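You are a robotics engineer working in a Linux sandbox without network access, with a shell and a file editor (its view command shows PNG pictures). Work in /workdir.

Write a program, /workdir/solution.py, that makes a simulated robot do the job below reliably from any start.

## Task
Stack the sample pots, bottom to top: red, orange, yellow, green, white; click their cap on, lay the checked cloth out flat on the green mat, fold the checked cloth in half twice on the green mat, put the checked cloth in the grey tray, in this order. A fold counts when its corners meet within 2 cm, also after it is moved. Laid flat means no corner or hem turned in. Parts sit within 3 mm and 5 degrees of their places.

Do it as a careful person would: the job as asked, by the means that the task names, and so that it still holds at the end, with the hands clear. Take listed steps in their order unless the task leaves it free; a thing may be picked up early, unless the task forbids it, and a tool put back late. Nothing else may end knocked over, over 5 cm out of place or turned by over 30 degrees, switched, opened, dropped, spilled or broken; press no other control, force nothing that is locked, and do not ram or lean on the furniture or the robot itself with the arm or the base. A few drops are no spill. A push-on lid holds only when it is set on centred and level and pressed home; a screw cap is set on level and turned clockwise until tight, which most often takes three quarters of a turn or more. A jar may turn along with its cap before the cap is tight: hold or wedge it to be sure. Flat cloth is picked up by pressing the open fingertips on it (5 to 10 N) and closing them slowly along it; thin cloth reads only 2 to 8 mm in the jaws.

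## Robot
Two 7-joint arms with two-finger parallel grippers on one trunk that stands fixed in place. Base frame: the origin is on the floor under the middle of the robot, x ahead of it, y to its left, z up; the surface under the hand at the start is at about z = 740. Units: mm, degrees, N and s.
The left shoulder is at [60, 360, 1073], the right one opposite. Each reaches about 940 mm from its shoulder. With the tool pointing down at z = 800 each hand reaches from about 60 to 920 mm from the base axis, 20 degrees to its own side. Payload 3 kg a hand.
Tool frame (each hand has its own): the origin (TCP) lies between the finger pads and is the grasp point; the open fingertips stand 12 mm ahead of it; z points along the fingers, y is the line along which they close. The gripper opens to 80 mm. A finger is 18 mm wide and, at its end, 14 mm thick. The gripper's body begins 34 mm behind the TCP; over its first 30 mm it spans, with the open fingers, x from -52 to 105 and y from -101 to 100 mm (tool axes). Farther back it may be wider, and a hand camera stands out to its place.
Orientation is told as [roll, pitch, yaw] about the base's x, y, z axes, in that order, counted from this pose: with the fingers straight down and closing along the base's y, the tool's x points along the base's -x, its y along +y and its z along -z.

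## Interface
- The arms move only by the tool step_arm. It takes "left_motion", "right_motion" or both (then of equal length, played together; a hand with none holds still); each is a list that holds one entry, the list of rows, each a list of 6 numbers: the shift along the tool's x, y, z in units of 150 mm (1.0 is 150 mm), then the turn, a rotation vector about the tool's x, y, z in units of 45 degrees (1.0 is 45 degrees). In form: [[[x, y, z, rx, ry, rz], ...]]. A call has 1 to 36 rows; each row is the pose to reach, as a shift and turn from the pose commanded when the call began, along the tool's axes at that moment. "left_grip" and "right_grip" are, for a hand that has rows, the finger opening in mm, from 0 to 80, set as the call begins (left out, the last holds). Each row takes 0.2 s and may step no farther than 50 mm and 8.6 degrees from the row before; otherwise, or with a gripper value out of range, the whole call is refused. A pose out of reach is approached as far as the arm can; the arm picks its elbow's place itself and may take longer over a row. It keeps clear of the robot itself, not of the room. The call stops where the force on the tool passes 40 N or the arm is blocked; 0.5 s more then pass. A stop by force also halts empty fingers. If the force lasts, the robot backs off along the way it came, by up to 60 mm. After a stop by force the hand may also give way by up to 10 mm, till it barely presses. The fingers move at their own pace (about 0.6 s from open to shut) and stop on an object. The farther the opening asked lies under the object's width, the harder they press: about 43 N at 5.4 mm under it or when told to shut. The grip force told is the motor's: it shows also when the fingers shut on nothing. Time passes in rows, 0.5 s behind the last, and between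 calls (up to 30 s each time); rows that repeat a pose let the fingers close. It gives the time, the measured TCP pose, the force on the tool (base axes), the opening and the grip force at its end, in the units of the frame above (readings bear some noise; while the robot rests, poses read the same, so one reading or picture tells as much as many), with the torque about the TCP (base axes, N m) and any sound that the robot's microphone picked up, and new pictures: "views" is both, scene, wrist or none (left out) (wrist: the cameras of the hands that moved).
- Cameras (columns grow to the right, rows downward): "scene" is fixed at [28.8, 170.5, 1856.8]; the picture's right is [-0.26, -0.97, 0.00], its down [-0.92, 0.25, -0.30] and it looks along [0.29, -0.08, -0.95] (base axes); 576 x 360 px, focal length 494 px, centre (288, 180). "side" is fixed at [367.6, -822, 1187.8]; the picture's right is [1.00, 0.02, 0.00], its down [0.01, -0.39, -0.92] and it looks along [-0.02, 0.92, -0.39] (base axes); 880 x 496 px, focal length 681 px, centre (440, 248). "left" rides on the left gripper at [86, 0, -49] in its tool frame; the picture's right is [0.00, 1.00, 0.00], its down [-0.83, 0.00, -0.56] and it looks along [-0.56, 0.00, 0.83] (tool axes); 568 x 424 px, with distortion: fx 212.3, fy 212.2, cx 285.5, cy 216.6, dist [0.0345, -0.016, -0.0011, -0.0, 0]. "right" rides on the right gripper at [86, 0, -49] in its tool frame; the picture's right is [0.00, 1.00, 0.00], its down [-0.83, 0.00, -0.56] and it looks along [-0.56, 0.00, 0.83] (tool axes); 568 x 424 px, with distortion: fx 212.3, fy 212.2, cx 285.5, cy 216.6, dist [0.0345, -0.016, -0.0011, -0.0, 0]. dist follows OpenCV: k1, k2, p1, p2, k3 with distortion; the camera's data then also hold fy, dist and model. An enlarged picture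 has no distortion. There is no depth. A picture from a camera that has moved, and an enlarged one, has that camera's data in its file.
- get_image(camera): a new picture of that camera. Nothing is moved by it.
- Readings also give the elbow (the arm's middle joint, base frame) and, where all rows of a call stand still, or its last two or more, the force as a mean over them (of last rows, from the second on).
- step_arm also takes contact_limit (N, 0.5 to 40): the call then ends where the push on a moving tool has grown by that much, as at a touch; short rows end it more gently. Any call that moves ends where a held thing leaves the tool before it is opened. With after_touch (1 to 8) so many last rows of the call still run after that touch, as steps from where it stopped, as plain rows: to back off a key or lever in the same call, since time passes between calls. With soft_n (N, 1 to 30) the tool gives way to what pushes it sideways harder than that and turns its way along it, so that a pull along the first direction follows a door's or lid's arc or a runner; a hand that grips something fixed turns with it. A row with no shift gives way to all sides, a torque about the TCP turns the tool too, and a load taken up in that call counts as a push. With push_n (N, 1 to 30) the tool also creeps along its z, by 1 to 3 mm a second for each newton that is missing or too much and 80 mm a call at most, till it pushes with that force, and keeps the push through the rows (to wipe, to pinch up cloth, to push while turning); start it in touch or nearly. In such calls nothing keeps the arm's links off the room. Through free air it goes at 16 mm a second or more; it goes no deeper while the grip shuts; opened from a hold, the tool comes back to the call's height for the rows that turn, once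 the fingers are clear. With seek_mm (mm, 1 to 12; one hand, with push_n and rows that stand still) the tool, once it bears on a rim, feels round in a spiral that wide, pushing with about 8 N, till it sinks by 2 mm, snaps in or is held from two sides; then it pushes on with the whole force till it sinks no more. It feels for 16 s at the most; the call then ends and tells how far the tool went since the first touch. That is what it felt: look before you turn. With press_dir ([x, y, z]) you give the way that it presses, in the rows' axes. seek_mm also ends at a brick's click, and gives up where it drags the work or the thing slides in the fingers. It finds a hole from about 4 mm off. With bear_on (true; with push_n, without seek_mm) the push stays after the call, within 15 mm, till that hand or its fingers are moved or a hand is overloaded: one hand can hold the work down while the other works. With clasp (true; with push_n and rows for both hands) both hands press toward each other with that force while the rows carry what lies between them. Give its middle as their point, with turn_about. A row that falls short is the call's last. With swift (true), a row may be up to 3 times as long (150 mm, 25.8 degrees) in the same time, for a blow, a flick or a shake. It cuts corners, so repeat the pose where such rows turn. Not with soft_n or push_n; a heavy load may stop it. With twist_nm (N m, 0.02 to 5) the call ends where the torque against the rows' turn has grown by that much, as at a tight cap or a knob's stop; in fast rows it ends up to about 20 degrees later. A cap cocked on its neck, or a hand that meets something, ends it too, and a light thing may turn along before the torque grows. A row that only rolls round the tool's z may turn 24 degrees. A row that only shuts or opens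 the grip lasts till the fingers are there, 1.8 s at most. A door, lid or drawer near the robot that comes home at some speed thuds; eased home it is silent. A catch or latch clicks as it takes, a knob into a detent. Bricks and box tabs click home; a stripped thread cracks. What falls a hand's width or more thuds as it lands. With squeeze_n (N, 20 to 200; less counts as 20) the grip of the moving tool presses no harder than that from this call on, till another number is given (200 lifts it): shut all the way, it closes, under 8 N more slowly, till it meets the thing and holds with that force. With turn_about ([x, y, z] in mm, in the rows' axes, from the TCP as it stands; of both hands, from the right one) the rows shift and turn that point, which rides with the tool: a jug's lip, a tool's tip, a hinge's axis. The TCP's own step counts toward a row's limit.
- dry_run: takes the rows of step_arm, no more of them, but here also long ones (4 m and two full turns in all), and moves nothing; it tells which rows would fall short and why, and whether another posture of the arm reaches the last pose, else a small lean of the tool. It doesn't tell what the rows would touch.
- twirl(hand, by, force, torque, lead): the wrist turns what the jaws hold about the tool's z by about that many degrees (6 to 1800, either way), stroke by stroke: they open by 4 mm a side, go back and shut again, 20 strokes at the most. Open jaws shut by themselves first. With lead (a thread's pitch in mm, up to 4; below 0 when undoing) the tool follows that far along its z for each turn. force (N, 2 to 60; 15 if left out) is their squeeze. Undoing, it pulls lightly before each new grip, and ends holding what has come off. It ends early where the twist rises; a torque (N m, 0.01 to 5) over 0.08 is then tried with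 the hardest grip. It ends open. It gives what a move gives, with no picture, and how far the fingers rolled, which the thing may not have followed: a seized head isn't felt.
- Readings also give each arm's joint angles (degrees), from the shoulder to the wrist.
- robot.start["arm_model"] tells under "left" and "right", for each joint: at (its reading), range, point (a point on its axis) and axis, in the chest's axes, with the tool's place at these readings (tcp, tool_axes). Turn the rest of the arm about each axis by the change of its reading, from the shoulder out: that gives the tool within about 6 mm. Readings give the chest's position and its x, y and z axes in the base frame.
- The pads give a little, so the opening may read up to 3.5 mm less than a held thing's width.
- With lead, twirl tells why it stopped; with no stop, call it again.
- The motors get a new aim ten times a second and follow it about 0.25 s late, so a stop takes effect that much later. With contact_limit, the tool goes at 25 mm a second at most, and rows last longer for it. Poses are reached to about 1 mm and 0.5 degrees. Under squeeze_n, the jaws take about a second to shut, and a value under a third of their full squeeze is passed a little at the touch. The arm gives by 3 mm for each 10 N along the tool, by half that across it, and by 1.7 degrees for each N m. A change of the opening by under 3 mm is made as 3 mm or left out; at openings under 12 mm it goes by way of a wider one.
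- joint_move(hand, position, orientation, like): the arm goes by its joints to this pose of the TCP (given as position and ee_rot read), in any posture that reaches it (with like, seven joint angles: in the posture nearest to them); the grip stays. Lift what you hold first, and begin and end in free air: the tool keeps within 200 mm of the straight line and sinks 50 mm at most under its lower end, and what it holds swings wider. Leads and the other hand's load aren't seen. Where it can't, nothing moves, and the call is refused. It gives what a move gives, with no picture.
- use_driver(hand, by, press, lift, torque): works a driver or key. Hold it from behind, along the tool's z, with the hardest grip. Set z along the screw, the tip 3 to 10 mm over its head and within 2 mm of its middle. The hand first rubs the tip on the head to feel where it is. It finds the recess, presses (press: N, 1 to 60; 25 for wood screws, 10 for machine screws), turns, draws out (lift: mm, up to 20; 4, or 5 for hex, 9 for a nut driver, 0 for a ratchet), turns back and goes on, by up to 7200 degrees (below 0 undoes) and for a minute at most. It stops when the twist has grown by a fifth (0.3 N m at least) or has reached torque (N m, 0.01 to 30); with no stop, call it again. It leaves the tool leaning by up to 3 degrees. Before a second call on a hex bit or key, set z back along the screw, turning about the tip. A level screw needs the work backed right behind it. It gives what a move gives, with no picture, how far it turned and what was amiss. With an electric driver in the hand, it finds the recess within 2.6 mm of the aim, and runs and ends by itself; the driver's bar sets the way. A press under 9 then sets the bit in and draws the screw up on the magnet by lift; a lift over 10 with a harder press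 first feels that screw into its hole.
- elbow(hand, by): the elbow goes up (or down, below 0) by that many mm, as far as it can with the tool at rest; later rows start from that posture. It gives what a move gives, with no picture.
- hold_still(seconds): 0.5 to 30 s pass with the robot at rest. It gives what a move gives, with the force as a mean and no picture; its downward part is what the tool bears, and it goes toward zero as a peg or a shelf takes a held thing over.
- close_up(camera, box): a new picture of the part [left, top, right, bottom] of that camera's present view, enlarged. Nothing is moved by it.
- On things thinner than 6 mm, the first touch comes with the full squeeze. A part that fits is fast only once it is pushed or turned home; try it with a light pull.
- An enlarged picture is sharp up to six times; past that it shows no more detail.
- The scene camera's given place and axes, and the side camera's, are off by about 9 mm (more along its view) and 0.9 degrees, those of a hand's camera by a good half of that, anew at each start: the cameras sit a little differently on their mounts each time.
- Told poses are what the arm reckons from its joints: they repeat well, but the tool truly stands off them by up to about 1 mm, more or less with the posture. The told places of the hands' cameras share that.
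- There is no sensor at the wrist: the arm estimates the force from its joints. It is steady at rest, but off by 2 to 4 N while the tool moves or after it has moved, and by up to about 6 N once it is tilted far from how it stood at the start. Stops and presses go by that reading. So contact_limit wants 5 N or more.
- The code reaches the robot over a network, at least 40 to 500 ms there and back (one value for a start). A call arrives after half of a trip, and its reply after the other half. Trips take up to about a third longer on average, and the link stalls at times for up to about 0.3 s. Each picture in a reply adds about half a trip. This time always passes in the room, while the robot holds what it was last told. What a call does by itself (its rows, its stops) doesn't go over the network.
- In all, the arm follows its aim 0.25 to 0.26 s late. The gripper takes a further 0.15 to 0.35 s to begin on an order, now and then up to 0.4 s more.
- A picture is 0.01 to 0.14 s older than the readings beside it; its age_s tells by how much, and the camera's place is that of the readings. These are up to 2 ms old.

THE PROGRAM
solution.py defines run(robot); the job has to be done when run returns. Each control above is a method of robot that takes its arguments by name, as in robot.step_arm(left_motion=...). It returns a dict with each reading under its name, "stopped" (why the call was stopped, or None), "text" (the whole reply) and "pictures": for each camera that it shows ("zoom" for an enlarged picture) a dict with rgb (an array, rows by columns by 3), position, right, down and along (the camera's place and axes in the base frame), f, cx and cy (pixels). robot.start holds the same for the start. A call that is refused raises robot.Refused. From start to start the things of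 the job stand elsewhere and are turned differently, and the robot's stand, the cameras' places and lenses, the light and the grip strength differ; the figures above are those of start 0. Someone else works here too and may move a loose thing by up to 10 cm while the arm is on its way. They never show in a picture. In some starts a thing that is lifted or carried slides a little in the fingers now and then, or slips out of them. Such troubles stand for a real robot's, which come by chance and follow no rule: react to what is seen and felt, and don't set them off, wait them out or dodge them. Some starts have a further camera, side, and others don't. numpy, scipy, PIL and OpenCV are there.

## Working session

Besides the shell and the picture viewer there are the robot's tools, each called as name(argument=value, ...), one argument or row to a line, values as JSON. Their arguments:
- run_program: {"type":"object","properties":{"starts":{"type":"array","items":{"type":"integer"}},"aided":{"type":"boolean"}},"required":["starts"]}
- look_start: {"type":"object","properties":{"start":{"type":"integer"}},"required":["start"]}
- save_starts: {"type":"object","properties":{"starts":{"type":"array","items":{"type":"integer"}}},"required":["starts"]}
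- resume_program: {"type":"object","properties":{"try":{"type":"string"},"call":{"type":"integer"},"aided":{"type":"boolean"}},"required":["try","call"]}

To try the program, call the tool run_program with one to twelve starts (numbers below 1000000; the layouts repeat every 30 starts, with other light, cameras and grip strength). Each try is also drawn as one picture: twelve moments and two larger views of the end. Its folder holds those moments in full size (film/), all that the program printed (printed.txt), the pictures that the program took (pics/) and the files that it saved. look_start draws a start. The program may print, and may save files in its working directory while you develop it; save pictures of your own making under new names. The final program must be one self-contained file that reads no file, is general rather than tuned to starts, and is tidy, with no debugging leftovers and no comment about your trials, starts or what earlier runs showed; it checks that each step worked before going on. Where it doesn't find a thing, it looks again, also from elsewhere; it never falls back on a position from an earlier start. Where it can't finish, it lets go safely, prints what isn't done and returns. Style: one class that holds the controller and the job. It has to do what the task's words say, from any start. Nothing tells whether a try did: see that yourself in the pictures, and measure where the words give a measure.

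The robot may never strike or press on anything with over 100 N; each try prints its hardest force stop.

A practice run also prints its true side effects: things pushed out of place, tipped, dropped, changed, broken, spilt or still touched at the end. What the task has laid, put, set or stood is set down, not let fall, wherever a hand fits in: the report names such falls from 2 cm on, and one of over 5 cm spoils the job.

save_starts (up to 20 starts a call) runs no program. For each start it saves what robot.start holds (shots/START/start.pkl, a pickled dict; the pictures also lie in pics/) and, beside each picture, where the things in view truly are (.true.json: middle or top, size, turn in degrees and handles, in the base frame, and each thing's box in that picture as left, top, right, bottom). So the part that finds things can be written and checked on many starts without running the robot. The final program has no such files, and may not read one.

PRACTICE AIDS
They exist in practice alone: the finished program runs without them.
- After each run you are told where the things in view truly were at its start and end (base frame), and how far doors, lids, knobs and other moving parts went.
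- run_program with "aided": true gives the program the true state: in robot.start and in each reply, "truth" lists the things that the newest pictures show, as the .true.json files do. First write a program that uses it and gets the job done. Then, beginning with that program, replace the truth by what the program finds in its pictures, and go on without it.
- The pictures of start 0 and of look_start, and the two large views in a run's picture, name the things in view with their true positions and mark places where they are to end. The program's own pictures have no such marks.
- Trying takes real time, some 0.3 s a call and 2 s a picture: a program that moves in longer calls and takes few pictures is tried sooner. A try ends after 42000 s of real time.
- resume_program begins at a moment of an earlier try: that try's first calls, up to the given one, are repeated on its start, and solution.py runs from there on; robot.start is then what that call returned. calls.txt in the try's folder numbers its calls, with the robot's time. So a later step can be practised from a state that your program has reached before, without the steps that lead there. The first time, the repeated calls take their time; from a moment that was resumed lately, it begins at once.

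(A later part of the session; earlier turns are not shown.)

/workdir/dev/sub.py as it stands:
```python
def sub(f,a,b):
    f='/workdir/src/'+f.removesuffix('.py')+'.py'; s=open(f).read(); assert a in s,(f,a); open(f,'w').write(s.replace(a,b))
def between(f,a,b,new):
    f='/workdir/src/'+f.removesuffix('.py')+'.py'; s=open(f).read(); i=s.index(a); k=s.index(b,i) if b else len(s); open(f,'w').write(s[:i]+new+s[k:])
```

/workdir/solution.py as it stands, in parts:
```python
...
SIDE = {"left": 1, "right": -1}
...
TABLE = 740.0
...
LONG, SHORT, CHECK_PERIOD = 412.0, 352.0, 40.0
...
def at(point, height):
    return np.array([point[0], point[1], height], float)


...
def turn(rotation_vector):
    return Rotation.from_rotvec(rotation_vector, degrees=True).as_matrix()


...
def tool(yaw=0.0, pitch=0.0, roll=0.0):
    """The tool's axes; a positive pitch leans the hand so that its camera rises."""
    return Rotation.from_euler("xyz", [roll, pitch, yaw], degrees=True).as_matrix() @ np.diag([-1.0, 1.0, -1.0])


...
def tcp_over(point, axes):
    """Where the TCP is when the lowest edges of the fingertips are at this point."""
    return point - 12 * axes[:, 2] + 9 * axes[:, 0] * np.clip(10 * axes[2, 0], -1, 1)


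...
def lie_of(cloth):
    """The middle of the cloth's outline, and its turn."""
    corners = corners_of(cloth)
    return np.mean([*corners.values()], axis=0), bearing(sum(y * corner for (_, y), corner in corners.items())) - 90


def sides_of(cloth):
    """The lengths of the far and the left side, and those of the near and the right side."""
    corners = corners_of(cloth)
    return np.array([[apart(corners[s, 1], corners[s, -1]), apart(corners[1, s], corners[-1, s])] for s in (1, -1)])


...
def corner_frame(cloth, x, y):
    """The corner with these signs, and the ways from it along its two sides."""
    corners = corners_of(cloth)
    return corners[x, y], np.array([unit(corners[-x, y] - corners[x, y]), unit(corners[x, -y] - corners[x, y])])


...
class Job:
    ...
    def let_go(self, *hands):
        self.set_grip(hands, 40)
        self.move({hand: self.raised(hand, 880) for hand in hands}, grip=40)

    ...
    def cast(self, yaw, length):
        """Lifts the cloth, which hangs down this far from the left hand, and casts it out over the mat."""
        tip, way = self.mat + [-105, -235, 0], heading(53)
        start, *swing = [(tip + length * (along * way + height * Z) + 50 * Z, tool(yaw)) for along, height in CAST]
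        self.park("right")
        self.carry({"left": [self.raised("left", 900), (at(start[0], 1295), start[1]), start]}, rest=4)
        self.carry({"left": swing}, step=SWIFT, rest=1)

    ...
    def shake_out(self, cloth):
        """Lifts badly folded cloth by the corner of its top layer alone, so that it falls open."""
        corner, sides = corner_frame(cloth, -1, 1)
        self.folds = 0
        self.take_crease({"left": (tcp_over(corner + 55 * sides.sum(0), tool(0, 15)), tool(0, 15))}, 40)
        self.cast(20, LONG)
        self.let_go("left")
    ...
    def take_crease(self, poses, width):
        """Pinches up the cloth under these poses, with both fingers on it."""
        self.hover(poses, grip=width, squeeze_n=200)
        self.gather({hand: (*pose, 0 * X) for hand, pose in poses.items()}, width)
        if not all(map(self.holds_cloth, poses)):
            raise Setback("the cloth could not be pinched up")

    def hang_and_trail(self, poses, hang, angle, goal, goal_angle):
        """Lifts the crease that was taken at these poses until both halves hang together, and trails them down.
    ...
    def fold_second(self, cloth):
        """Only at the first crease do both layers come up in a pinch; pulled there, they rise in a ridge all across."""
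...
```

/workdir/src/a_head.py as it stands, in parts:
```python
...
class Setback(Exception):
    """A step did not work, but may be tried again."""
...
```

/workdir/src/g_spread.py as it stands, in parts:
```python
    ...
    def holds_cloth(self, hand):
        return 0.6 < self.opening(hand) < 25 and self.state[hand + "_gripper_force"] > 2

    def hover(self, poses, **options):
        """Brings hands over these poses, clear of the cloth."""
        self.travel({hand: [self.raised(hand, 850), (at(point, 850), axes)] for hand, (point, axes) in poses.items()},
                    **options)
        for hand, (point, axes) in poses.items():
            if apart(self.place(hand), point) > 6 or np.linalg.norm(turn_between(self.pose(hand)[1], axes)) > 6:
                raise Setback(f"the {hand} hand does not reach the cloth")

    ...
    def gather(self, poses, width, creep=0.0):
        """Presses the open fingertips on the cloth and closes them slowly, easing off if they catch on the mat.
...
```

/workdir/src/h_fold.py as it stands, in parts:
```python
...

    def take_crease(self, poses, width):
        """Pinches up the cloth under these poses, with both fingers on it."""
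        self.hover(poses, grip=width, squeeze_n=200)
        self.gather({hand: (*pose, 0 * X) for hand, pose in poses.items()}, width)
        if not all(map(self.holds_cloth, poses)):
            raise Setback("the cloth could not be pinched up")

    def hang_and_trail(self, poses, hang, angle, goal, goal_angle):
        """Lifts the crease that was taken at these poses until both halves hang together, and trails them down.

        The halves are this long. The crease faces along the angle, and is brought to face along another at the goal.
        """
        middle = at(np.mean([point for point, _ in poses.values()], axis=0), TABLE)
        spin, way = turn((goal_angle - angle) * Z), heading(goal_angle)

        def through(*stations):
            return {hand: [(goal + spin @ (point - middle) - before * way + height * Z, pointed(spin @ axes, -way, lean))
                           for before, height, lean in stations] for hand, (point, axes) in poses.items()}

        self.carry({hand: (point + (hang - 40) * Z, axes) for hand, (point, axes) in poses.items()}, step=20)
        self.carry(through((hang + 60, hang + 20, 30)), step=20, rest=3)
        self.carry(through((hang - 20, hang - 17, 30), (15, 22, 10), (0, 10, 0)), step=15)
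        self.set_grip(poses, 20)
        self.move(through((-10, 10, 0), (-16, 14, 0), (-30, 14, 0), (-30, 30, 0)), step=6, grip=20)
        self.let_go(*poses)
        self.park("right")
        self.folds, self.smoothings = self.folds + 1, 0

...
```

```bash
cd /workdir; cat src/d_cloth.py; cat dev/dbg.py dev/r_var.py dev/r_cloth.py dev/mk.sh dev/ev.py dev/sub.py dev/v.sh
```

```text
# The cloth, as the points of the table that it covers, one to the square mm

def cloth_coloured(rgb):
    red, blue = tints(rgb)
    return (red > -0.06) & (blue > -0.6)


def find_cloth(picture, mat):
    """The largest patch of cloth colour that has red checks all over, or None."""
    grid = level_grid(mat + 2 * Z, (330, 400))
    rgb, seen = colours_at(picture, grid)
    coloured = cloth_coloured(rgb) & seen
    checked = cv2.dilate((coloured & (tints(rgb)[0] > 0.6)).astype(np.uint8), disc(30))
    patches = ndimage.label(cv2.morphologyEx(checked * coloured, cv2.MORPH_OPEN, disc(2)))[0]
    sizes = np.bincount(patches.ravel(), minlength=2)[1:]
    return grid[ndimage.binary_fill_holes(patches == 1 + sizes.argmax())] if sizes.max() > 8000 else None


def dyed_part(picture, cloth):
    """The cloth without its white checks, which can't be told from a grey ground."""
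    grid = level_grid(np.round(cloth.mean(0)), (260, 260))
    red = tints(colours_at(picture, grid)[0], 1.5)[0]
    within = cKDTree(cloth).query(grid, distance_upper_bound=1)[0] < 1
    dyed = within & (red > np.percentile(red[within], [25, 65]).mean())
    return grid[cv2.morphologyEx(dyed.astype(np.uint8), cv2.MORPH_OPEN, disc(4)) > 0]


def tip_of(cloth, direction):
    """The tip of the cloth that points farthest in this direction, and the way from it into the cloth."""
    tip = cloth[np.argmax(cloth @ direction)]
    return tip, unit(cloth[np.linalg.norm(cloth - tip, axis=1) < 40].mean(0) - tip)


def clean_corners(picture, cloth):
    """The cloth's tips as (point, inward, score); a corner that lies open, with checks square to its hems, scores 1."""
    steps = np.arange(3, 59, 2.0)
    along, across = np.meshgrid(steps, steps)
    waves = [wave(2 * np.pi * way.ravel() / CHECK_PERIOD) for way in (along, across) for wave in (np.sin, np.cos)]
    checks = np.linalg.qr(np.transpose(waves - np.mean(waves, axis=1, keepdims=True)))[0]
    found = []
    for direction in range(0, 360, 15):
        tip, inward = tip_of(cloth, heading(direction))
        quarters = np.sum(np.linalg.norm(cloth - tip, axis=1) < 50) / (np.pi / 4 * 50 ** 2)
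        for angle in bearing(inward) + np.arange(-8, 9, 4):
            square = tip + along[..., None] * heading(angle - 45) + across[..., None] * heading(angle + 45)
            red = tints(colours_at(picture, square)[0])[0].ravel()
            fit = np.sum((red @ checks) ** 2) / (red.var() * len(red) + 1e-6)
            found.append((tip, heading(angle), fit - 0.5 * abs(quarters - 1.08)))
    found.sort(key=lambda corner: -corner[2])
    return [corner for index, corner in enumerate(found)
            if all(np.linalg.norm(corner[0] - other[0]) > 30 for other in found[:index])]


def hem_line(cloth, outward):
    """The straight line along the cloth's outermost stretches on this side, as a normal and its product with them."""
    along = np.cross(Z, outward)
    slots = np.round(cloth @ along / 10).astype(int)
    labels = np.unique(slots)
    labels = labels[len(labels) // 10:len(labels) - len(labels) // 10]
    places, reaches = 10.0 * labels, ndimage.maximum(cloth @ outward, slots - slots.min(), labels - slots.min())
    weights = np.ones(len(places))
    for _ in range(6):
        slope, offset = np.polyfit(places, reaches, 1, w=weights)
        weights = 1 / (1 + np.maximum(slope * places + offset - reaches, 0))
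    return (outward - slope * along)[:2], offset


def corners_of(cloth):
    """Where the sides of cloth that lies about square to the table meet, by the signs of x and y from its middle."""
    angle = nearest_turn(cv2.minAreaRect(cloth[:, :2].astype(np.float32))[2], 0, 90)
    ends = {x: hem_line(cloth, x * heading(angle)) for x in (1, -1)}
    sides = {y: hem_line(cloth, y * heading(angle + 90)) for y in (1, -1)}
    return {(x, y): at(np.linalg.lstsq(*zip(ends[x], sides[y]), rcond=None)[0], TABLE) for x in ends for y in sides}


def lie_of(cloth):
    """The middle of the cloth's outline, and its turn."""
    corners = corners_of(cloth)
    return np.mean([*corners.values()], axis=0), bearing(sum(y * corner for (_, y), corner in corners.items())) - 90


def sides_of(cloth):
    """The lengths of the far and the left side, and those of the near and the right side."""
    corners = corners_of(cloth)
    return np.array([[apart(corners[s, 1], corners[s, -1]), apart(corners[1, s], corners[-1, s])] for s in (1, -1)])


def measures(cloth, least, most, filled=0.955):
    """Whether the cloth fills an outline that lies across the table and has sides within these limits."""
    sides = sides_of(cloth)
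    return ((least < sides) & (sides < most)).all() and len(cloth) > filled * sides.mean(0).prod()


def dents_of(cloth):
    """Where a corner or hem falls short of the cloth's straight outline, as (depth, point, outward), deepest first."""
    corners = corners_of(cloth)
    rim = [(corner, unit(x * X + y * Y)) for (x, y), corner in corners.items()]
    for sign in (1, -1):
        rim += [(point, sign * X) for point in np.linspace(corners[sign, -1], corners[sign, 1], 28)[2:-2]]
        rim += [(point, sign * Y) for point in np.linspace(corners[-1, sign], corners[1, sign], 24)[2:-2]]
    depths = cKDTree(cloth[:, :2]).query([point[:2] for point, _ in rim])[0]
    dents = []
    for index in np.argsort(-depths):
        if all(apart(rim[index][0], point) > 45 for _, point, _ in dents):
            dents.append((depths[index], *rim[index]))
    return dents


def lies_flat(cloth):
    return measures(cloth, *FOLDED[0]) and len(cloth) > 0.975 * LONG * SHORT and dents_of(cloth)[0][0] < 11.5


def corner_frame(cloth, x, y):
    """The corner with these signs, and the ways from it along its two sides."""
    corners = corners_of(cloth)
    return corners[x, y], np.array([unit(corners[-x, y] - corners[x, y]), unit(corners[x, -y] - corners[x, y])])


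def check_phases(picture, corner, sides, start=25, periods=2):
    """Where the red stripes lie along the two sides that run from a corner, as the angles of complex numbers."""
    steps = start + np.arange(periods * CHECK_PERIOD)
    red = tints(colours_at(picture, corner + steps[:, None, None] * sides[0] + steps[:, None] * sides[1])[0])[0]
    return np.array([red.mean(1), red.mean(0)]) @ np.exp(2j * np.pi * steps / CHECK_PERIOD)


def check_shift(phases, reference, about=0):
    """How far the checks are shifted along both sides, taking the shift that is nearest to what is expected."""
    return nearest_turn(np.angle(phases / reference) * CHECK_PERIOD / (2 * np.pi), about, CHECK_PERIOD)


def shortfall(picture, corner, sides, reference):
    """How far the top layer's corner lies from this one, told by the phases that its checks had on the flat cloth."""
    rough = check_shift(check_phases(picture, corner, sides), reference, 12)
    return np.linalg.norm(rough + check_shift(check_phases(picture, corner + rough @ sides, sides, 8, 1), reference))


def lies_across(cloth):
    """Whether the cloth reaches as far across the table, and as far along it, as if its long hems ran across."""
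    depth, width = np.ptp(cloth @ turn(lie_of(cloth)[1] * Z), axis=0)[:2]
    return SHORT - 40 < depth < SHORT + 28 < width < LONG + 40


def far_tips(cloth):
    """The (point, inward) far corners of cloth that lies about square to the table, for both hands."""
    ways = {hand: heading(lie_of(cloth)[1] + 45 * SIDE[hand]) for hand in HANDS}
    return {hand: (cloth[cloth @ way > (cloth @ way).max() - 5].mean(0), -way) for hand, way in ways.items()}


def far_long_hem(corners):
    """The (point, inward) corners of a long hem that lies open on the cloth's far side, for both hands, or None."""
    for left, right in permutations([corner for corner in corners if corner[2] > 0.45], 2):
        hem = left[0] - right[0]
        square = bearing(hem) + 90
        skews = nearest_turn(np.array([bearing(left[1]) - 45, bearing(right[1]) + 45]) - square, 0, 360)
        if SHORT + 20 < np.linalg.norm(hem) < LONG + 15 and abs(square - 180) < 25 and np.abs(skews).max() < 32:
            return {"left": left[:2], "right": right[:2]}
    return None



# ---- development only
import builtins, pickle, time, re, traceback, sys
np.set_printoptions(precision=1,suppress=True,linewidth=200)
def log(*a):
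    with open('log.txt','a') as f: builtins.print(*a,file=f)
class Spy:
    def __init__(s,r):
        s.r=r; s.start=r.start; s.Refused=r.Refused; s.truth={}; s.n=0; s.t=0; s.note(r.start)
    def note(s,o):
        for t in o.get('truth') or []: s.truth[t['name']+('_top' if 'top' in t else '')]=t
    def cloth(s):
        t=s.truth.get('checked cloth')
        if not t: return ''
        c=np.array(t['own_corners']); d=sorted(int(np.linalg.norm(c[i]-c[k])) for i in range(4) for k in range(i))
        return f"{c.astype(int).tolist()} {t['lies_open']} top{t['top_z']:.0f} d{d}"
    def __getattr__(s,name):
        def f(**k):
            o=getattr(s.r,name)(**k); s.n+=1; s.note(o)
            fr=sys._getframe(1); names=[]
            while fr and len(names)<2:
                if fr.f_code.co_name not in('move','travel','set_grip','<dictcomp>','<listcomp>','w'): names.append(fr.f_code.co_name)
                fr=fr.f_back
            if 'left_position' in o and name!='dry_run':
                s.t=o['time_s']
                hs=[h for h in HANDS if h+'_motion' in k or k.get('hand')==h]
                ex=[l for l in o['text'].split('\n') if not l.startswith(('left_','right_','time_s','chest','left joints','right joints'))]
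                ex=re.sub(r'the force on the tool changed by as much.*|; the commanded pose is now the measured one|\(the readings are from after the stop\)|approached as far as the arm can|stops so far[^N]*N','',' '.join(ex))
                log(f"#{s.n} {o['time_s']} {'<'.join(names)}",*[f"{h[0]}{np.array(o[h+'_position'])} {np.array(o[h+'_ee_rot'])} F{o[h+'_force'][2]} o{o[h+"_opening"]} g{o[h+"_gripper_force"]:.0f} j3={o[h+'_joint angles'][2]:.0f}" for h in hs],ex)
            return o
        return f
def keep(job,name,obj):
    pickle.dump((obj,dict(job.robot.truth),job.mat,{h:job.pose(h) for h in HANDS}),open(f'{job.robot.n:03d}_{name}.pkl','wb'))
_picture=Job.picture
def picture(self,hand,box=None):
    p=_picture(self,hand,box); self.first=getattr(self,"first",None) or p; keep(self,sys._getframe(1).f_code.co_name,p); return p
Job.picture=picture
def shot(j,name,p,half,cam='side'):
    pic=j.robot.start['pictures'].get(cam) if 'pictures' in j.robot.start else None
    if pic is None:
        try: pic=list(j.robot.get_image(camera=cam)['pictures'].values())[0]; j.robot.start.setdefault('pictures',{})[cam]=pic
        except Exception: return
    (u,v),_=project(pic,p); r=half*pic['f']/((p-pic['position'])@np.array(pic['along'])); hh,ww=pic['rgb'].shape[:2]
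    o=j.robot.close_up(camera=cam,box=[int(max(0,u-r)),int(max(0,v-r)),int(min(ww,u+r)),int(min(hh,v+r))])
    cv2.imwrite(f'{j.robot.n:03d}_{name}.png',list(o['pictures'].values())[0]['rgb'][...,::-1]); log('shot',name,j.robot.cloth())
def jaws(j,name,h,box=(225,190,345,290)):
    o=j.robot.close_up(camera=h,box=list(box)); cv2.imwrite(f'{j.robot.n:03d}_{name}.png',o['pictures']['zoom']['rgb'][...,::-1])
def peek(j,name):
    if j.robot.truth:
        h=min(HANDS,key=lambda h:j.place(h)[2]); o=j.robot.get_image(camera=h); cv2.imwrite(f'{j.robot.n:03d}_{name}.png',o['pictures'][h]['rgb'][...,::-1]); log('peek',name,j.place(h).astype(int),j.robot.cloth())

def spy_on(name,before=None,after=None):
    f=getattr(Job,name)
    def w(self,*a,**k):
        if before: before(self,*a,**k)
        r=f(self,*a,**k)
        if after: after(self,r,*a,**k)
        return r
    setattr(Job,name,w)
def tell(j,cloth,tag='cloth'):
    if cloth is None: log(tag,0,'none',j.robot.cloth())
    else: log(tag, round(len(cloth)/LONG/SHORT,3), sides_of(cloth).T.ravel().astype(int), round(len(cloth)/sides_of(cloth).mean(0).prod(),3), [int(d[0]) for d in dents_of(cloth)[:3]], j.robot.cloth())
for n in 'take_second_corner shake_out fling_by_corners smooth drag fold_first fold_second put_in_tray take_from_tray fold_cloth'.split():
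    spy_on(n,lambda j,*a,n=n,**k:log('DO',n))
spy_on('lay_by_hem',lambda j,hem:log('DO','lay' if far_long_hem(j.corners) else 'tips'))
spy_on('see_cloth',after=lambda j,r,*a:tell(j,r))
spy_on('cloth_in_tray',after=lambda j,r:tell(j,r,'intray'))
spy_on('stretch',after=lambda j,r,*a:log('span',r))
spy_on('edge_shift',after=lambda j,r,h,e,i:log('edge',h,round(r@i,1)))
spy_on('lower_part',after=lambda j,r,*a:log('short',round(r,1)))
spy_on('sight',after=lambda j,r,n,top,a,**k:log('sight',n,r[0]-top,round(r[1],1)))
spy_on('click_cap',after=lambda j,r,*a:log('click',r))
spy_on('check_tray',after=lambda j,r:log('DONE' if r else 'REDO',j.robot.t))
spy_on('get_bearings',after=lambda j,r:log('STATE',f"j.mat=np.array({j.mat.round(2).tolist()}); j.mount={{h:np.array(v) for h,v in { {h:v.round(3).tolist() for h,v in j.mount.items()} }.items()}}"))
spy_on('locate_tray',after=lambda j,r:log('STATE',f"j.tray=(np.array({j.tray[0].round(1).tolist()}),{j.tray[1]},TRAY)"))
LIMIT=1e9
def overdue(j):
    if j.robot.t>LIMIT: raise GiveUp('practice time is over')
spy_on('tend_cloth',overdue)
Setback.__init__=lambda s,m:(log('SETBACK',m),Exception.__init__(s,m))[1]
GiveUp.__init__=lambda s,m:(log('GIVEUP',m),Exception.__init__(s,m))[1]
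spy_on('overview',after=lambda j,r:r is not None and j.folds==2 and j.holds_cloth('right') and log('trail',apart(r,j.place('right')).max().round(1),j.place('right')))
_cs=check_shift
def check_shift(p,r,about=0):
    o=_cs(p,r,about)
    if sys._getframe(1).f_code.co_name=='fold_across': log('held',o,round(about,1))
    return o
_sf=shortfall
def shortfall(*a):
    o=_sf(*a); log('shortfall',round(o,1)); return o
spy_on('pinch',lambda j,e,h,*a,**k:h is CASTING and len(e)==2 and log('DO','swap'))
spy_on('hang_and_trail',lambda j,*a:(log('jaws',j.opening('left'),j.opening('right')),peek(j,'pinched')))
def run(robot):
    global LIMIT; LIMIT=1200
    Job(Spy(robot)).run()
def run(robot):
    global LIMIT; LIMIT=450
    Job.stack_pots=Job.locate_tray
    Job(Spy(robot)).run()
# usage: sh dev/mk.sh <<EOF  (run function on stdin)
cd /workdir; cat src/[a-y]_*.py dev/dbg.py - > solution.py; python3 -m py_compile solution.py && rm -rf __pycache__
import sys,re
short=dict(take_second_corner='cast',fling_by_corners='fl',smooth='s',drag='dr',fold_first='FOLD1',fold_second='FOLD2',put_in_tray='PUT',take_from_tray='FETCH',fold_cloth='|')
for d in sys.argv[1:]:
    out=[]; n=''; last=''
    for l in open(d+'/log.txt'):
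        l=l.rstrip()
        if l.startswith('#'):
            n=l.split()[0]; f=l.split()[2].split('<')[0]
            for k,t in ((r'limit at (\d+)','F'),('left the tool','LEFT'),('blocked','BLK'),('meet','MEET'),('thud','THUD'),('out of reach','OOR')):
                m=re.search(k,l)
                if m and not(t=='LEFT' and f=='gather'): out.append(f'{n}{f}:{t}{m.group(1) if m.groups() else ""}')
        elif l.startswith('shortfall'): out.append('sf%d'%float(l.split()[1]))
        elif l.startswith('span'): out.append('sp%d'%float(l.split()[1]))
        elif l.startswith('DO '):
            k=l.split()[1]; out.append(short.get(k,k)+(n if k not in('smooth','drag','fling_by_corners') else ''))
        elif l.startswith('cloth'):
            m=re.search(r'\]\] ([\d.]+).* d(\[.*\])',l)
            if m:
                D=eval(m.group(2)); ex=f' m{D[5]}' if D[5]<70 else f' m{D[0]},{D[1]}' if D[1]<50 and D[2]>350 else ''
                out.append(f'({int(100*float(m.group(1)))}{ex})')
            else: out.append(f'({int(100*float(l.split()[1]))})')
        elif re.match('SETBACK|DONE|REDO|GIVE',l): out.append(n+l[:50].replace('SETBACK','!'))
    print(d[5:],' '.join(out))
def sub(f,a,b):
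    f='/workdir/src/'+f.removesuffix('.py')+'.py'; s=open(f).read(); assert a in s,(f,a); open(f,'w').write(s.replace(a,b))
def between(f,a,b,new):
    f='/workdir/src/'+f.removesuffix('.py')+'.py'; s=open(f).read(); i=s.index(a); k=s.index(b,i) if b else len(s); open(f,'w').write(s[:i]+new+s[k:])
# usage: v.sh labfile statedir 'python line'
cd /workdir; (cat dev/$1.py; sh dev/hd.sh runs/$2; echo "    $3") | sh dev/mk.sh
```

```bash
cd /workdir; cat > /tmp/e.py <<'EOF'
exec(open('dev/sub.py').read())
between('h_fold','    def fold_second','    def corners_meet','''    def fold_second(self, cloth):
        """Both layers come up in a pinch only at their very edges, so the hands lean over to bear on those."""
        middle, angle = lie_of(cloth)
        half, poses = sides_of(cloth)[:, 0].mean() / 2, {}
        for hand, inset, pitch in (("left", 7.5, -15), ("right", 5.5, -7)):
            axes = tool(angle - 90 * SIDE[hand], pitch)
            poses[hand] = tcp_over(middle + turn(angle * Z) @ [-4, SIDE[hand] * (half - inset), 0], axes), axes
        self.take_crease(poses, 70)
        self.hang_and_trail(poses, SHORT / 2 - 35, angle, at((515, max(self.mat[1] - 150, 180)), TABLE), 10)

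''')
between('g_spread','    def shake_out','','''    def shake_out(self, cloth):
        """Lifts badly folded cloth by its top layer alone, near a free corner, so that it falls open."""
        corner, sides = corner_frame(cloth, 1 if self.folds == 1 else -1, 1)
        self.folds = 0
        self.take_crease({"left": (tcp_over(corner + 70 * sides.sum(0), tool()), tool())}, 35)
        self.cast(20, LONG)
        self.let_go("left")

''')
EOF
python3 /tmp/e.py; grep -h "^cloth" runs/078_start136/log.txt runs/072_start136/log.txt | cut -c1-200; sed -i 's/LIMIT=450/LIMIT=900/' dev/r_cloth.py; cat dev/hd.sh; cat dev/w.sh dev/l.sh; cat dev/o2.py
sh dev/v.sh lab_f 064_start136 'j.folds=1; j.shake_out(j.overview()); log("jaws"); j.tend_cloth(); j.overview()'; tail -8 solution.py
```

```text
cloth 0.52 [213 213 358 356] 0.989 [8, 7, 3] [[294, 278, 741], [629, 400, 741], [630, 395, 751], [301, 278, 750]] 0.51 top752 d[11, 11, 349, 350, 355, 356]
cloth 0.258 [210 216 175 181] 0.984 [6, 4, 4] [[351, 256, 742], [350, 253, 741], [368, 259, 741], [362, 257, 756]] 0.26 top766 d[3, 16, 17, 17, 18, 19]
cloth 1.011 [420 409 355 352] 0.998 [6, 5, 3] [[339, 67, 746], [691, 60, 741], [691, 467, 749], [344, 469, 749]] 0.98 top750 d[347, 352, 402, 407, 532, 536]
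cloth 0.52 [213 213 358 356] 0.988 [8, 7, 3] [[294, 278, 741], [629, 400, 741], [630, 395, 751], [301, 278, 750]] 0.51 top752 d[11, 11, 349, 350, 355, 356]
cloth 0.295 [205 249 225 179] 0.926 [46, 10, 8] [[324, 229, 741], [354, 267, 741], [379, 275, 741], [366, 252, 756]] 0.29 top767 d[24, 26, 30, 48, 50, 71]
cloth 0.247 [428 263 131 219] 0.588 [79, 45, 42] [[667, 436, 741], [487, 264, 741], [482, 232, 741], [704, 407, 741]] 0.24 top789 d[32, 47, 248, 259, 275, 282]
cloth 0.226 [186 225 283 161] 0.716 [35, 14, 13] [[617, 198, 745], [656, 414, 741], [714, 402, 746], [634, 226, 748]] 0.29 top804 d[32, 59, 189, 193, 219, 225]
cloth 0.241 [421 336 107 120] 0.811 [49, 27, 12] [[447, 123, 744], [487, 238, 742], [609, 293, 741], [425, 114, 748]] 0.23 top796 d[24, 121, 133, 138, 234, 256]
cloth 0.34 [282 449 170 216] 0.697 [71, 35, 32] [[372, 78, 741], [409, 369, 741], [406, 407, 741], [360, 101, 741]] 0.32 top784 d[25, 38, 272, 293, 309, 330]
# usage: hd.sh run_dir : the first lines of run() for resuming it
echo 'def run(robot):'; echo '    j=Job(Spy(robot))'; grep STATE $1/log.txt | head -2 | sed 's/STATE/   /'
cd /workdir; d=$(ls -d runs/* | tail -1); echo $d; grep -E "^cloth|peek|jaws|SETB|reach|block|limit|^short" $d/log.txt | cut -c1-170
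cd /workdir; d=$(ls -d runs/* | tail -1); date; grep -E "cloth |peek|shot|SETB|reach|block|limit|Trace|carry|short" $d/log.txt | cut -c1-${1:-200}; tail -3 $d/printed.txt; python dev/sh.py 420 4 $d
import glob,re,sys
rows=[]
for d in sys.argv[1:]:
    L=open(d+'/log.txt').read().split('\n'); kind=None; out=[]
    for i,l in enumerate(L):
        if l.startswith('DO fling'): kind='f'
        if l.startswith('DO take_two'): kind='C'
        if l.startswith('DO lay'): kind='L'
        if l.startswith('DO flip'): kind='P'
        if l.startswith('DO fold_'): out.append('|')
        if l.startswith('span'):
            o=re.findall(r' o([\d.]+)',L[i-1]); nx=next((m for m in L[i:] if m.startswith('cloth')),'cloth 0')
            out.append(f"{kind}{float(l.split()[1]):.0f}[{o[0]},{o[1]}]{100*float(nx.split()[1]):.0f}")
    print(d[5:],' '.join(out))
    self.take_crease(poses, W); jaws(self,'l','left',(185,215,385,345))
    self.hang_and_trail(poses, SHORT / 2 - W/2, angle, at((515, max(self.mat[1] - 150, 180)), TABLE), 10)
    self.overview()
def run(robot):
    j=Job(Spy(robot))
    j.mat=np.array([494.15, 293.01, 740.0]); j.mount={h:np.array(v) for h,v in {'left': [7.809, -0.592, -4.719, -0.003, 0.257, -0.212], 'right': [-0.473, -6.524, -0.144, 0.374, -0.028, -0.078]}.items()}
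    j.tray=(np.array([574.1, -147.0, 770.0]),0,TRAY)
    j.folds=1; j.shake_out(j.overview()); log("jaws"); j.tend_cloth(); j.overview()
```

resume_program(
  try="072_start136",
  call=312,
  aided=true,
)

```text
start 136: the program crashed; ended at 569 s after 12 calls; force stops 0; side effects: checked cloth is still touched; picture: runs/079_start136/film.png
truly, at the start (base frame, mm): red sample pot middle [397.0, -31.0, 760.0], turned -163.0 degrees; orange sample pot middle [289.0, -220.0, 760.0], turned -153.0 degrees; yellow sample pot middle [384.0, -216.0, 760.0], turned -90.0 degrees; green sample pot middle [391.0, -137.0, 760.0], turned -91.0 degrees; white sample pot middle [282.0, -48.0, 760.0], turned 66.0 degrees; black pot cap middle [309.0, -134.0, 748.0], turned 173.0 degrees; checked cloth middle [507.0, 256.0, 763.0], its own corners [[469.0, 211.0, 741.0], [535.0, 159.0, 741.0], [453.0, 227.0, 758.0], [421.0, 381.0, 741.0]], 19% lying open; green mat top [498.0, 295.0, 740.0], turned -90.0 degrees; grey tray top [573.0, -145.0, 744.0], turned -90.0 degrees; grey tray middle [573.0, -145.0, 755.0], turned -90.0 degrees; yellow t-shirt middle [391.0, 745.0, 770.0], its own corners (two of the hem, then the upper outer ends) [[314.0, 766.0, 742.0], [380.0, 716.0, 744.0], [379.0, 659.0, 741.0], [336.0, 834.0, 741.0]], the middle of its top edge [490.0, 720.0, 749.0], 17% lying open
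truly, at the end (base frame, mm): red sample pot middle [751.0, -218.0, 760.0], turned 145.0 degrees; orange sample pot middle [751.0, -218.0, 794.0], turned 157.0 degrees; yellow sample pot middle [752.0, -217.0, 828.0], turned -171.0 degrees; green sample pot middle [751.0, -217.0, 862.0], turned -141.0 degrees; white sample pot middle [751.0, -216.0, 896.0], turned 16.0 degrees; black pot cap middle [751.0, -216.0, 919.0], turned 123.0 degrees; checked cloth middle [500.0, 252.0, 743.0], its own corners [[302.0, 283.0, 741.0], [631.0, 384.0, 741.0], [634.0, 377.0, 751.0], [308.0, 283.0, 750.0]], 48% lying open; green mat top [498.0, 295.0, 740.0], turned -90.0 degrees; grey tray top [573.0, -145.0, 744.0], turned -90.0 degrees; grey tray middle [573.0, -145.0, 755.0], turned -90.0 degrees
Traceback (most recent call last):
  File "solution.py", line 1389, in run
    j.folds=1; j.shake_out(j.overview()); log("jaws"); j.tend_cloth(); j.overview()
               ~~~~~~~~~~~^^^^^^^^^^^^^^
  File "solution.py", line 1329, in w
    r=f(self,*a,**k)
  File "solution.py", line 1103, in shake_out
    self.take_crease({"left": (tcp_over(corner + 70 * sides.sum(0), tool()), tool())}, 35)
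    ~~~~~~~~~~~~~~~~^^^^^^^^^^^^^^^^^^^^^^^^^^^^^^^^^^^^^^^^^^^^^^^^^^^^^^^^^^^^^^^^^^^^^^
  File "solution.py", line 1114, in take_crease
    raise Setback("the cloth could not be pinched up")
<run_path>.Setback: the cloth could not be pinched up
```

```bash
cd /workdir; d=$(ls -d runs/* | tail -1); python3 dev/ev.py $d; grep -n "take_crease\|cast" $d/log.txt | head -12 | cut -c1-170
```

```text
079_start136 (51) shake_out#1 #12! the cloth could not be pinched up
4:#4 557.8 hover<take_crease l[584.5 317.5 850.8] [ 0.2  0.3 -0.1] F-1.0 o34.5 g0 j3=2 
8:#8 564.2 gather<take_crease l[586.4 316.4 754.2] [ 0.  -0.3 -0.1] F6.4 o28.8 g0 j3=1 
9:#9 565.2 gather<take_crease l[586.4 316.7 754.2] [ 0.  -0.4 -0.1] F6.3 o24.4 g2 j3=1 
10:#10 566.4 gather<take_crease l[586.  316.6 754.2] [-0.3 -0.2 -0.1] F5.4 o19.1 g2 j3=2 
11:#11 567.6 gather<take_crease l[586.4 316.3 754.2] [ 0.  -0.2 -0.1] F6.7 o14.5 g2 j3=1 
12:#12 569.1 gather<take_crease l[586.5 316.4 754.2] [-0.3 -0.1  0.3] F5.8 o0.0 g16 j3=2 
```

```bash
cd /workdir; cat > /tmp/e.py <<'EOF'
exec(open('dev/sub.py').read())
between('h_fold','    def take_crease','    def hang_and_trail','''    def take_crease(self, poses, width):
        """Pinches up the cloth under these poses, with both fingers on it."""
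        for width in np.minimum(width + np.array([0, 8, 16]), 78):
            self.hover(poses, grip=width, squeeze_n=200)
            self.gather({hand: (*pose, 0 * X) for hand, pose in poses.items()}, width)
            poses = {hand: pose for hand, pose in poses.items() if not self.holds_cloth(hand)}
            if not poses:
                return
        raise Setback("the cloth could not be pinched up")

''')
sub('g_spread','tool()), tool())}, 35)','tool()), tool())}, 50)')
EOF
python3 /tmp/e.py
sh dev/v.sh lab_f 064_start136 'j.folds=1; j.shake_out(j.overview()); log("jaws"); j.tend_cloth(); j.overview()'
```

```text
(no output)
```

resume_program(
  try="072_start136",
  call=312,
  aided=true,
)

```text
start 136: the program ran to its end; ended at 659 s after 65 calls; force stops 0; side effects: checked cloth is still touched; picture: runs/080_start136/film.png
truly, at the start (base frame, mm): red sample pot middle [397.0, -31.0, 760.0], turned -163.0 degrees; orange sample pot middle [289.0, -220.0, 760.0], turned -153.0 degrees; yellow sample pot middle [384.0, -216.0, 760.0], turned -90.0 degrees; green sample pot middle [391.0, -137.0, 760.0], turned -91.0 degrees; white sample pot middle [282.0, -48.0, 760.0], turned 66.0 degrees; black pot cap middle [309.0, -134.0, 748.0], turned 173.0 degrees; checked cloth middle [507.0, 256.0, 763.0], its own corners [[469.0, 211.0, 741.0], [535.0, 159.0, 741.0], [453.0, 227.0, 758.0], [421.0, 381.0, 741.0]], 19% lying open; green mat top [498.0, 295.0, 740.0], turned -90.0 degrees; grey tray top [573.0, -145.0, 744.0], turned -90.0 degrees; grey tray middle [573.0, -145.0, 755.0], turned -90.0 degrees; yellow t-shirt middle [391.0, 745.0, 770.0], its own corners (two of the hem, then the upper outer ends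) [[314.0, 766.0, 742.0], [380.0, 716.0, 744.0], [379.0, 659.0, 741.0], [336.0, 834.0, 741.0]], the middle of its top edge [490.0, 720.0, 749.0], 17% lying open
truly, at the end (base frame, mm): red sample pot middle [751.0, -218.0, 760.0], turned 145.0 degrees; orange sample pot middle [751.0, -218.0, 794.0], turned 157.0 degrees; yellow sample pot middle [752.0, -217.0, 828.0], turned -171.0 degrees; green sample pot middle [751.0, -217.0, 862.0], turned -141.0 degrees; white sample pot middle [751.0, -216.0, 896.0], turned 16.0 degrees; black pot cap middle [751.0, -216.0, 919.0], turned 123.0 degrees; checked cloth middle [429.0, 270.0, 747.0], its own corners [[576.0, 207.0, 741.0], [339.0, 43.0, 762.0], [617.0, 323.0, 746.0], [327.0, 509.0, 763.0]], 54% lying open; green mat top [498.0, 295.0, 740.0], turned -90.0 degrees; grey tray top [573.0, -145.0, 744.0], turned -90.0 degrees; grey tray middle [573.0, -145.0, 755.0], turned -90.0 degrees
```

```bash
cd /workdir; d=$(ls -d runs/* | tail -1); python3 dev/ev.py $d; grep -n "take_crease\|cast" $d/log.txt | head -22 | cut -c1-130 | tail -12; sh dev/mk.sh < dev/r_cloth.py
```

```text
080_start136 (51) shake_out#1 (21) fl cast#38 (56) sp482 (54)
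10:#10 567.0 gather<take_crease l[586.6 316.  754.2] [ 0.1 -0.1  0. ] F5.8 o33.6 g1 j3=1 
11:#11 568.2 gather<take_crease l[586.2 315.9 754.3] [ 0.1 -0.3  0. ] F5.3 o29.2 g2 j3=1 
12:#12 569.2 gather<take_crease l[586.4 316.5 754.5] [-0.1 -0.1  0. ] F5.7 o23.5 g1 j3=2 
13:#13 570.6 gather<take_crease l[586.3 316.  754.5] [-0.1 -0.2  0. ] F4.9 o19.1 g1 j3=1 
14:#14 571.8 gather<take_crease l[586.5 316.5 754.4] [ 0.  -0.3  0. ] F4.1 o13.6 g1 j3=1 
15:#15 573.3 gather<take_crease l[586.3 316.3 754.4] [ 0.2 -0.4  0. ] F5.2 o4.1 g27 j3=1 
16:#16 574.3 park<cast r[ 474.1 -187.2 1049.9] [ 0.  -0.1  0. ] F0.8 o39.6 g0 j3=21 
17:#17 579.5 carry<cast l[ 535.   251.7 1172.6] [ 0.3  0.  19.9] F-1.3 o4.1 g28 j3=7 
18:#18 581.8 carry<cast l[636.4 386.6 797.5] [ 0.   0.  20.1] F-1.3 o4.1 g28 j3=2 
41:#39 612.4 park<cast r[ 474.2 -187.2 1050.1] [ 0.  -0.1  0. ] F-0.2 o39.6 g0 j3=21 
42:#40 617.0 carry<cast l[ 580.5  313.1 1292.9] [-0.3  0.  20.3] F-1.7 o1.8 g17 j3=6 
43:#41 619.7 carry<cast l[714.3 489.8 800.1] [ 0.  0. 20.] F-0.8 o1.8 g17 j3=0 
```

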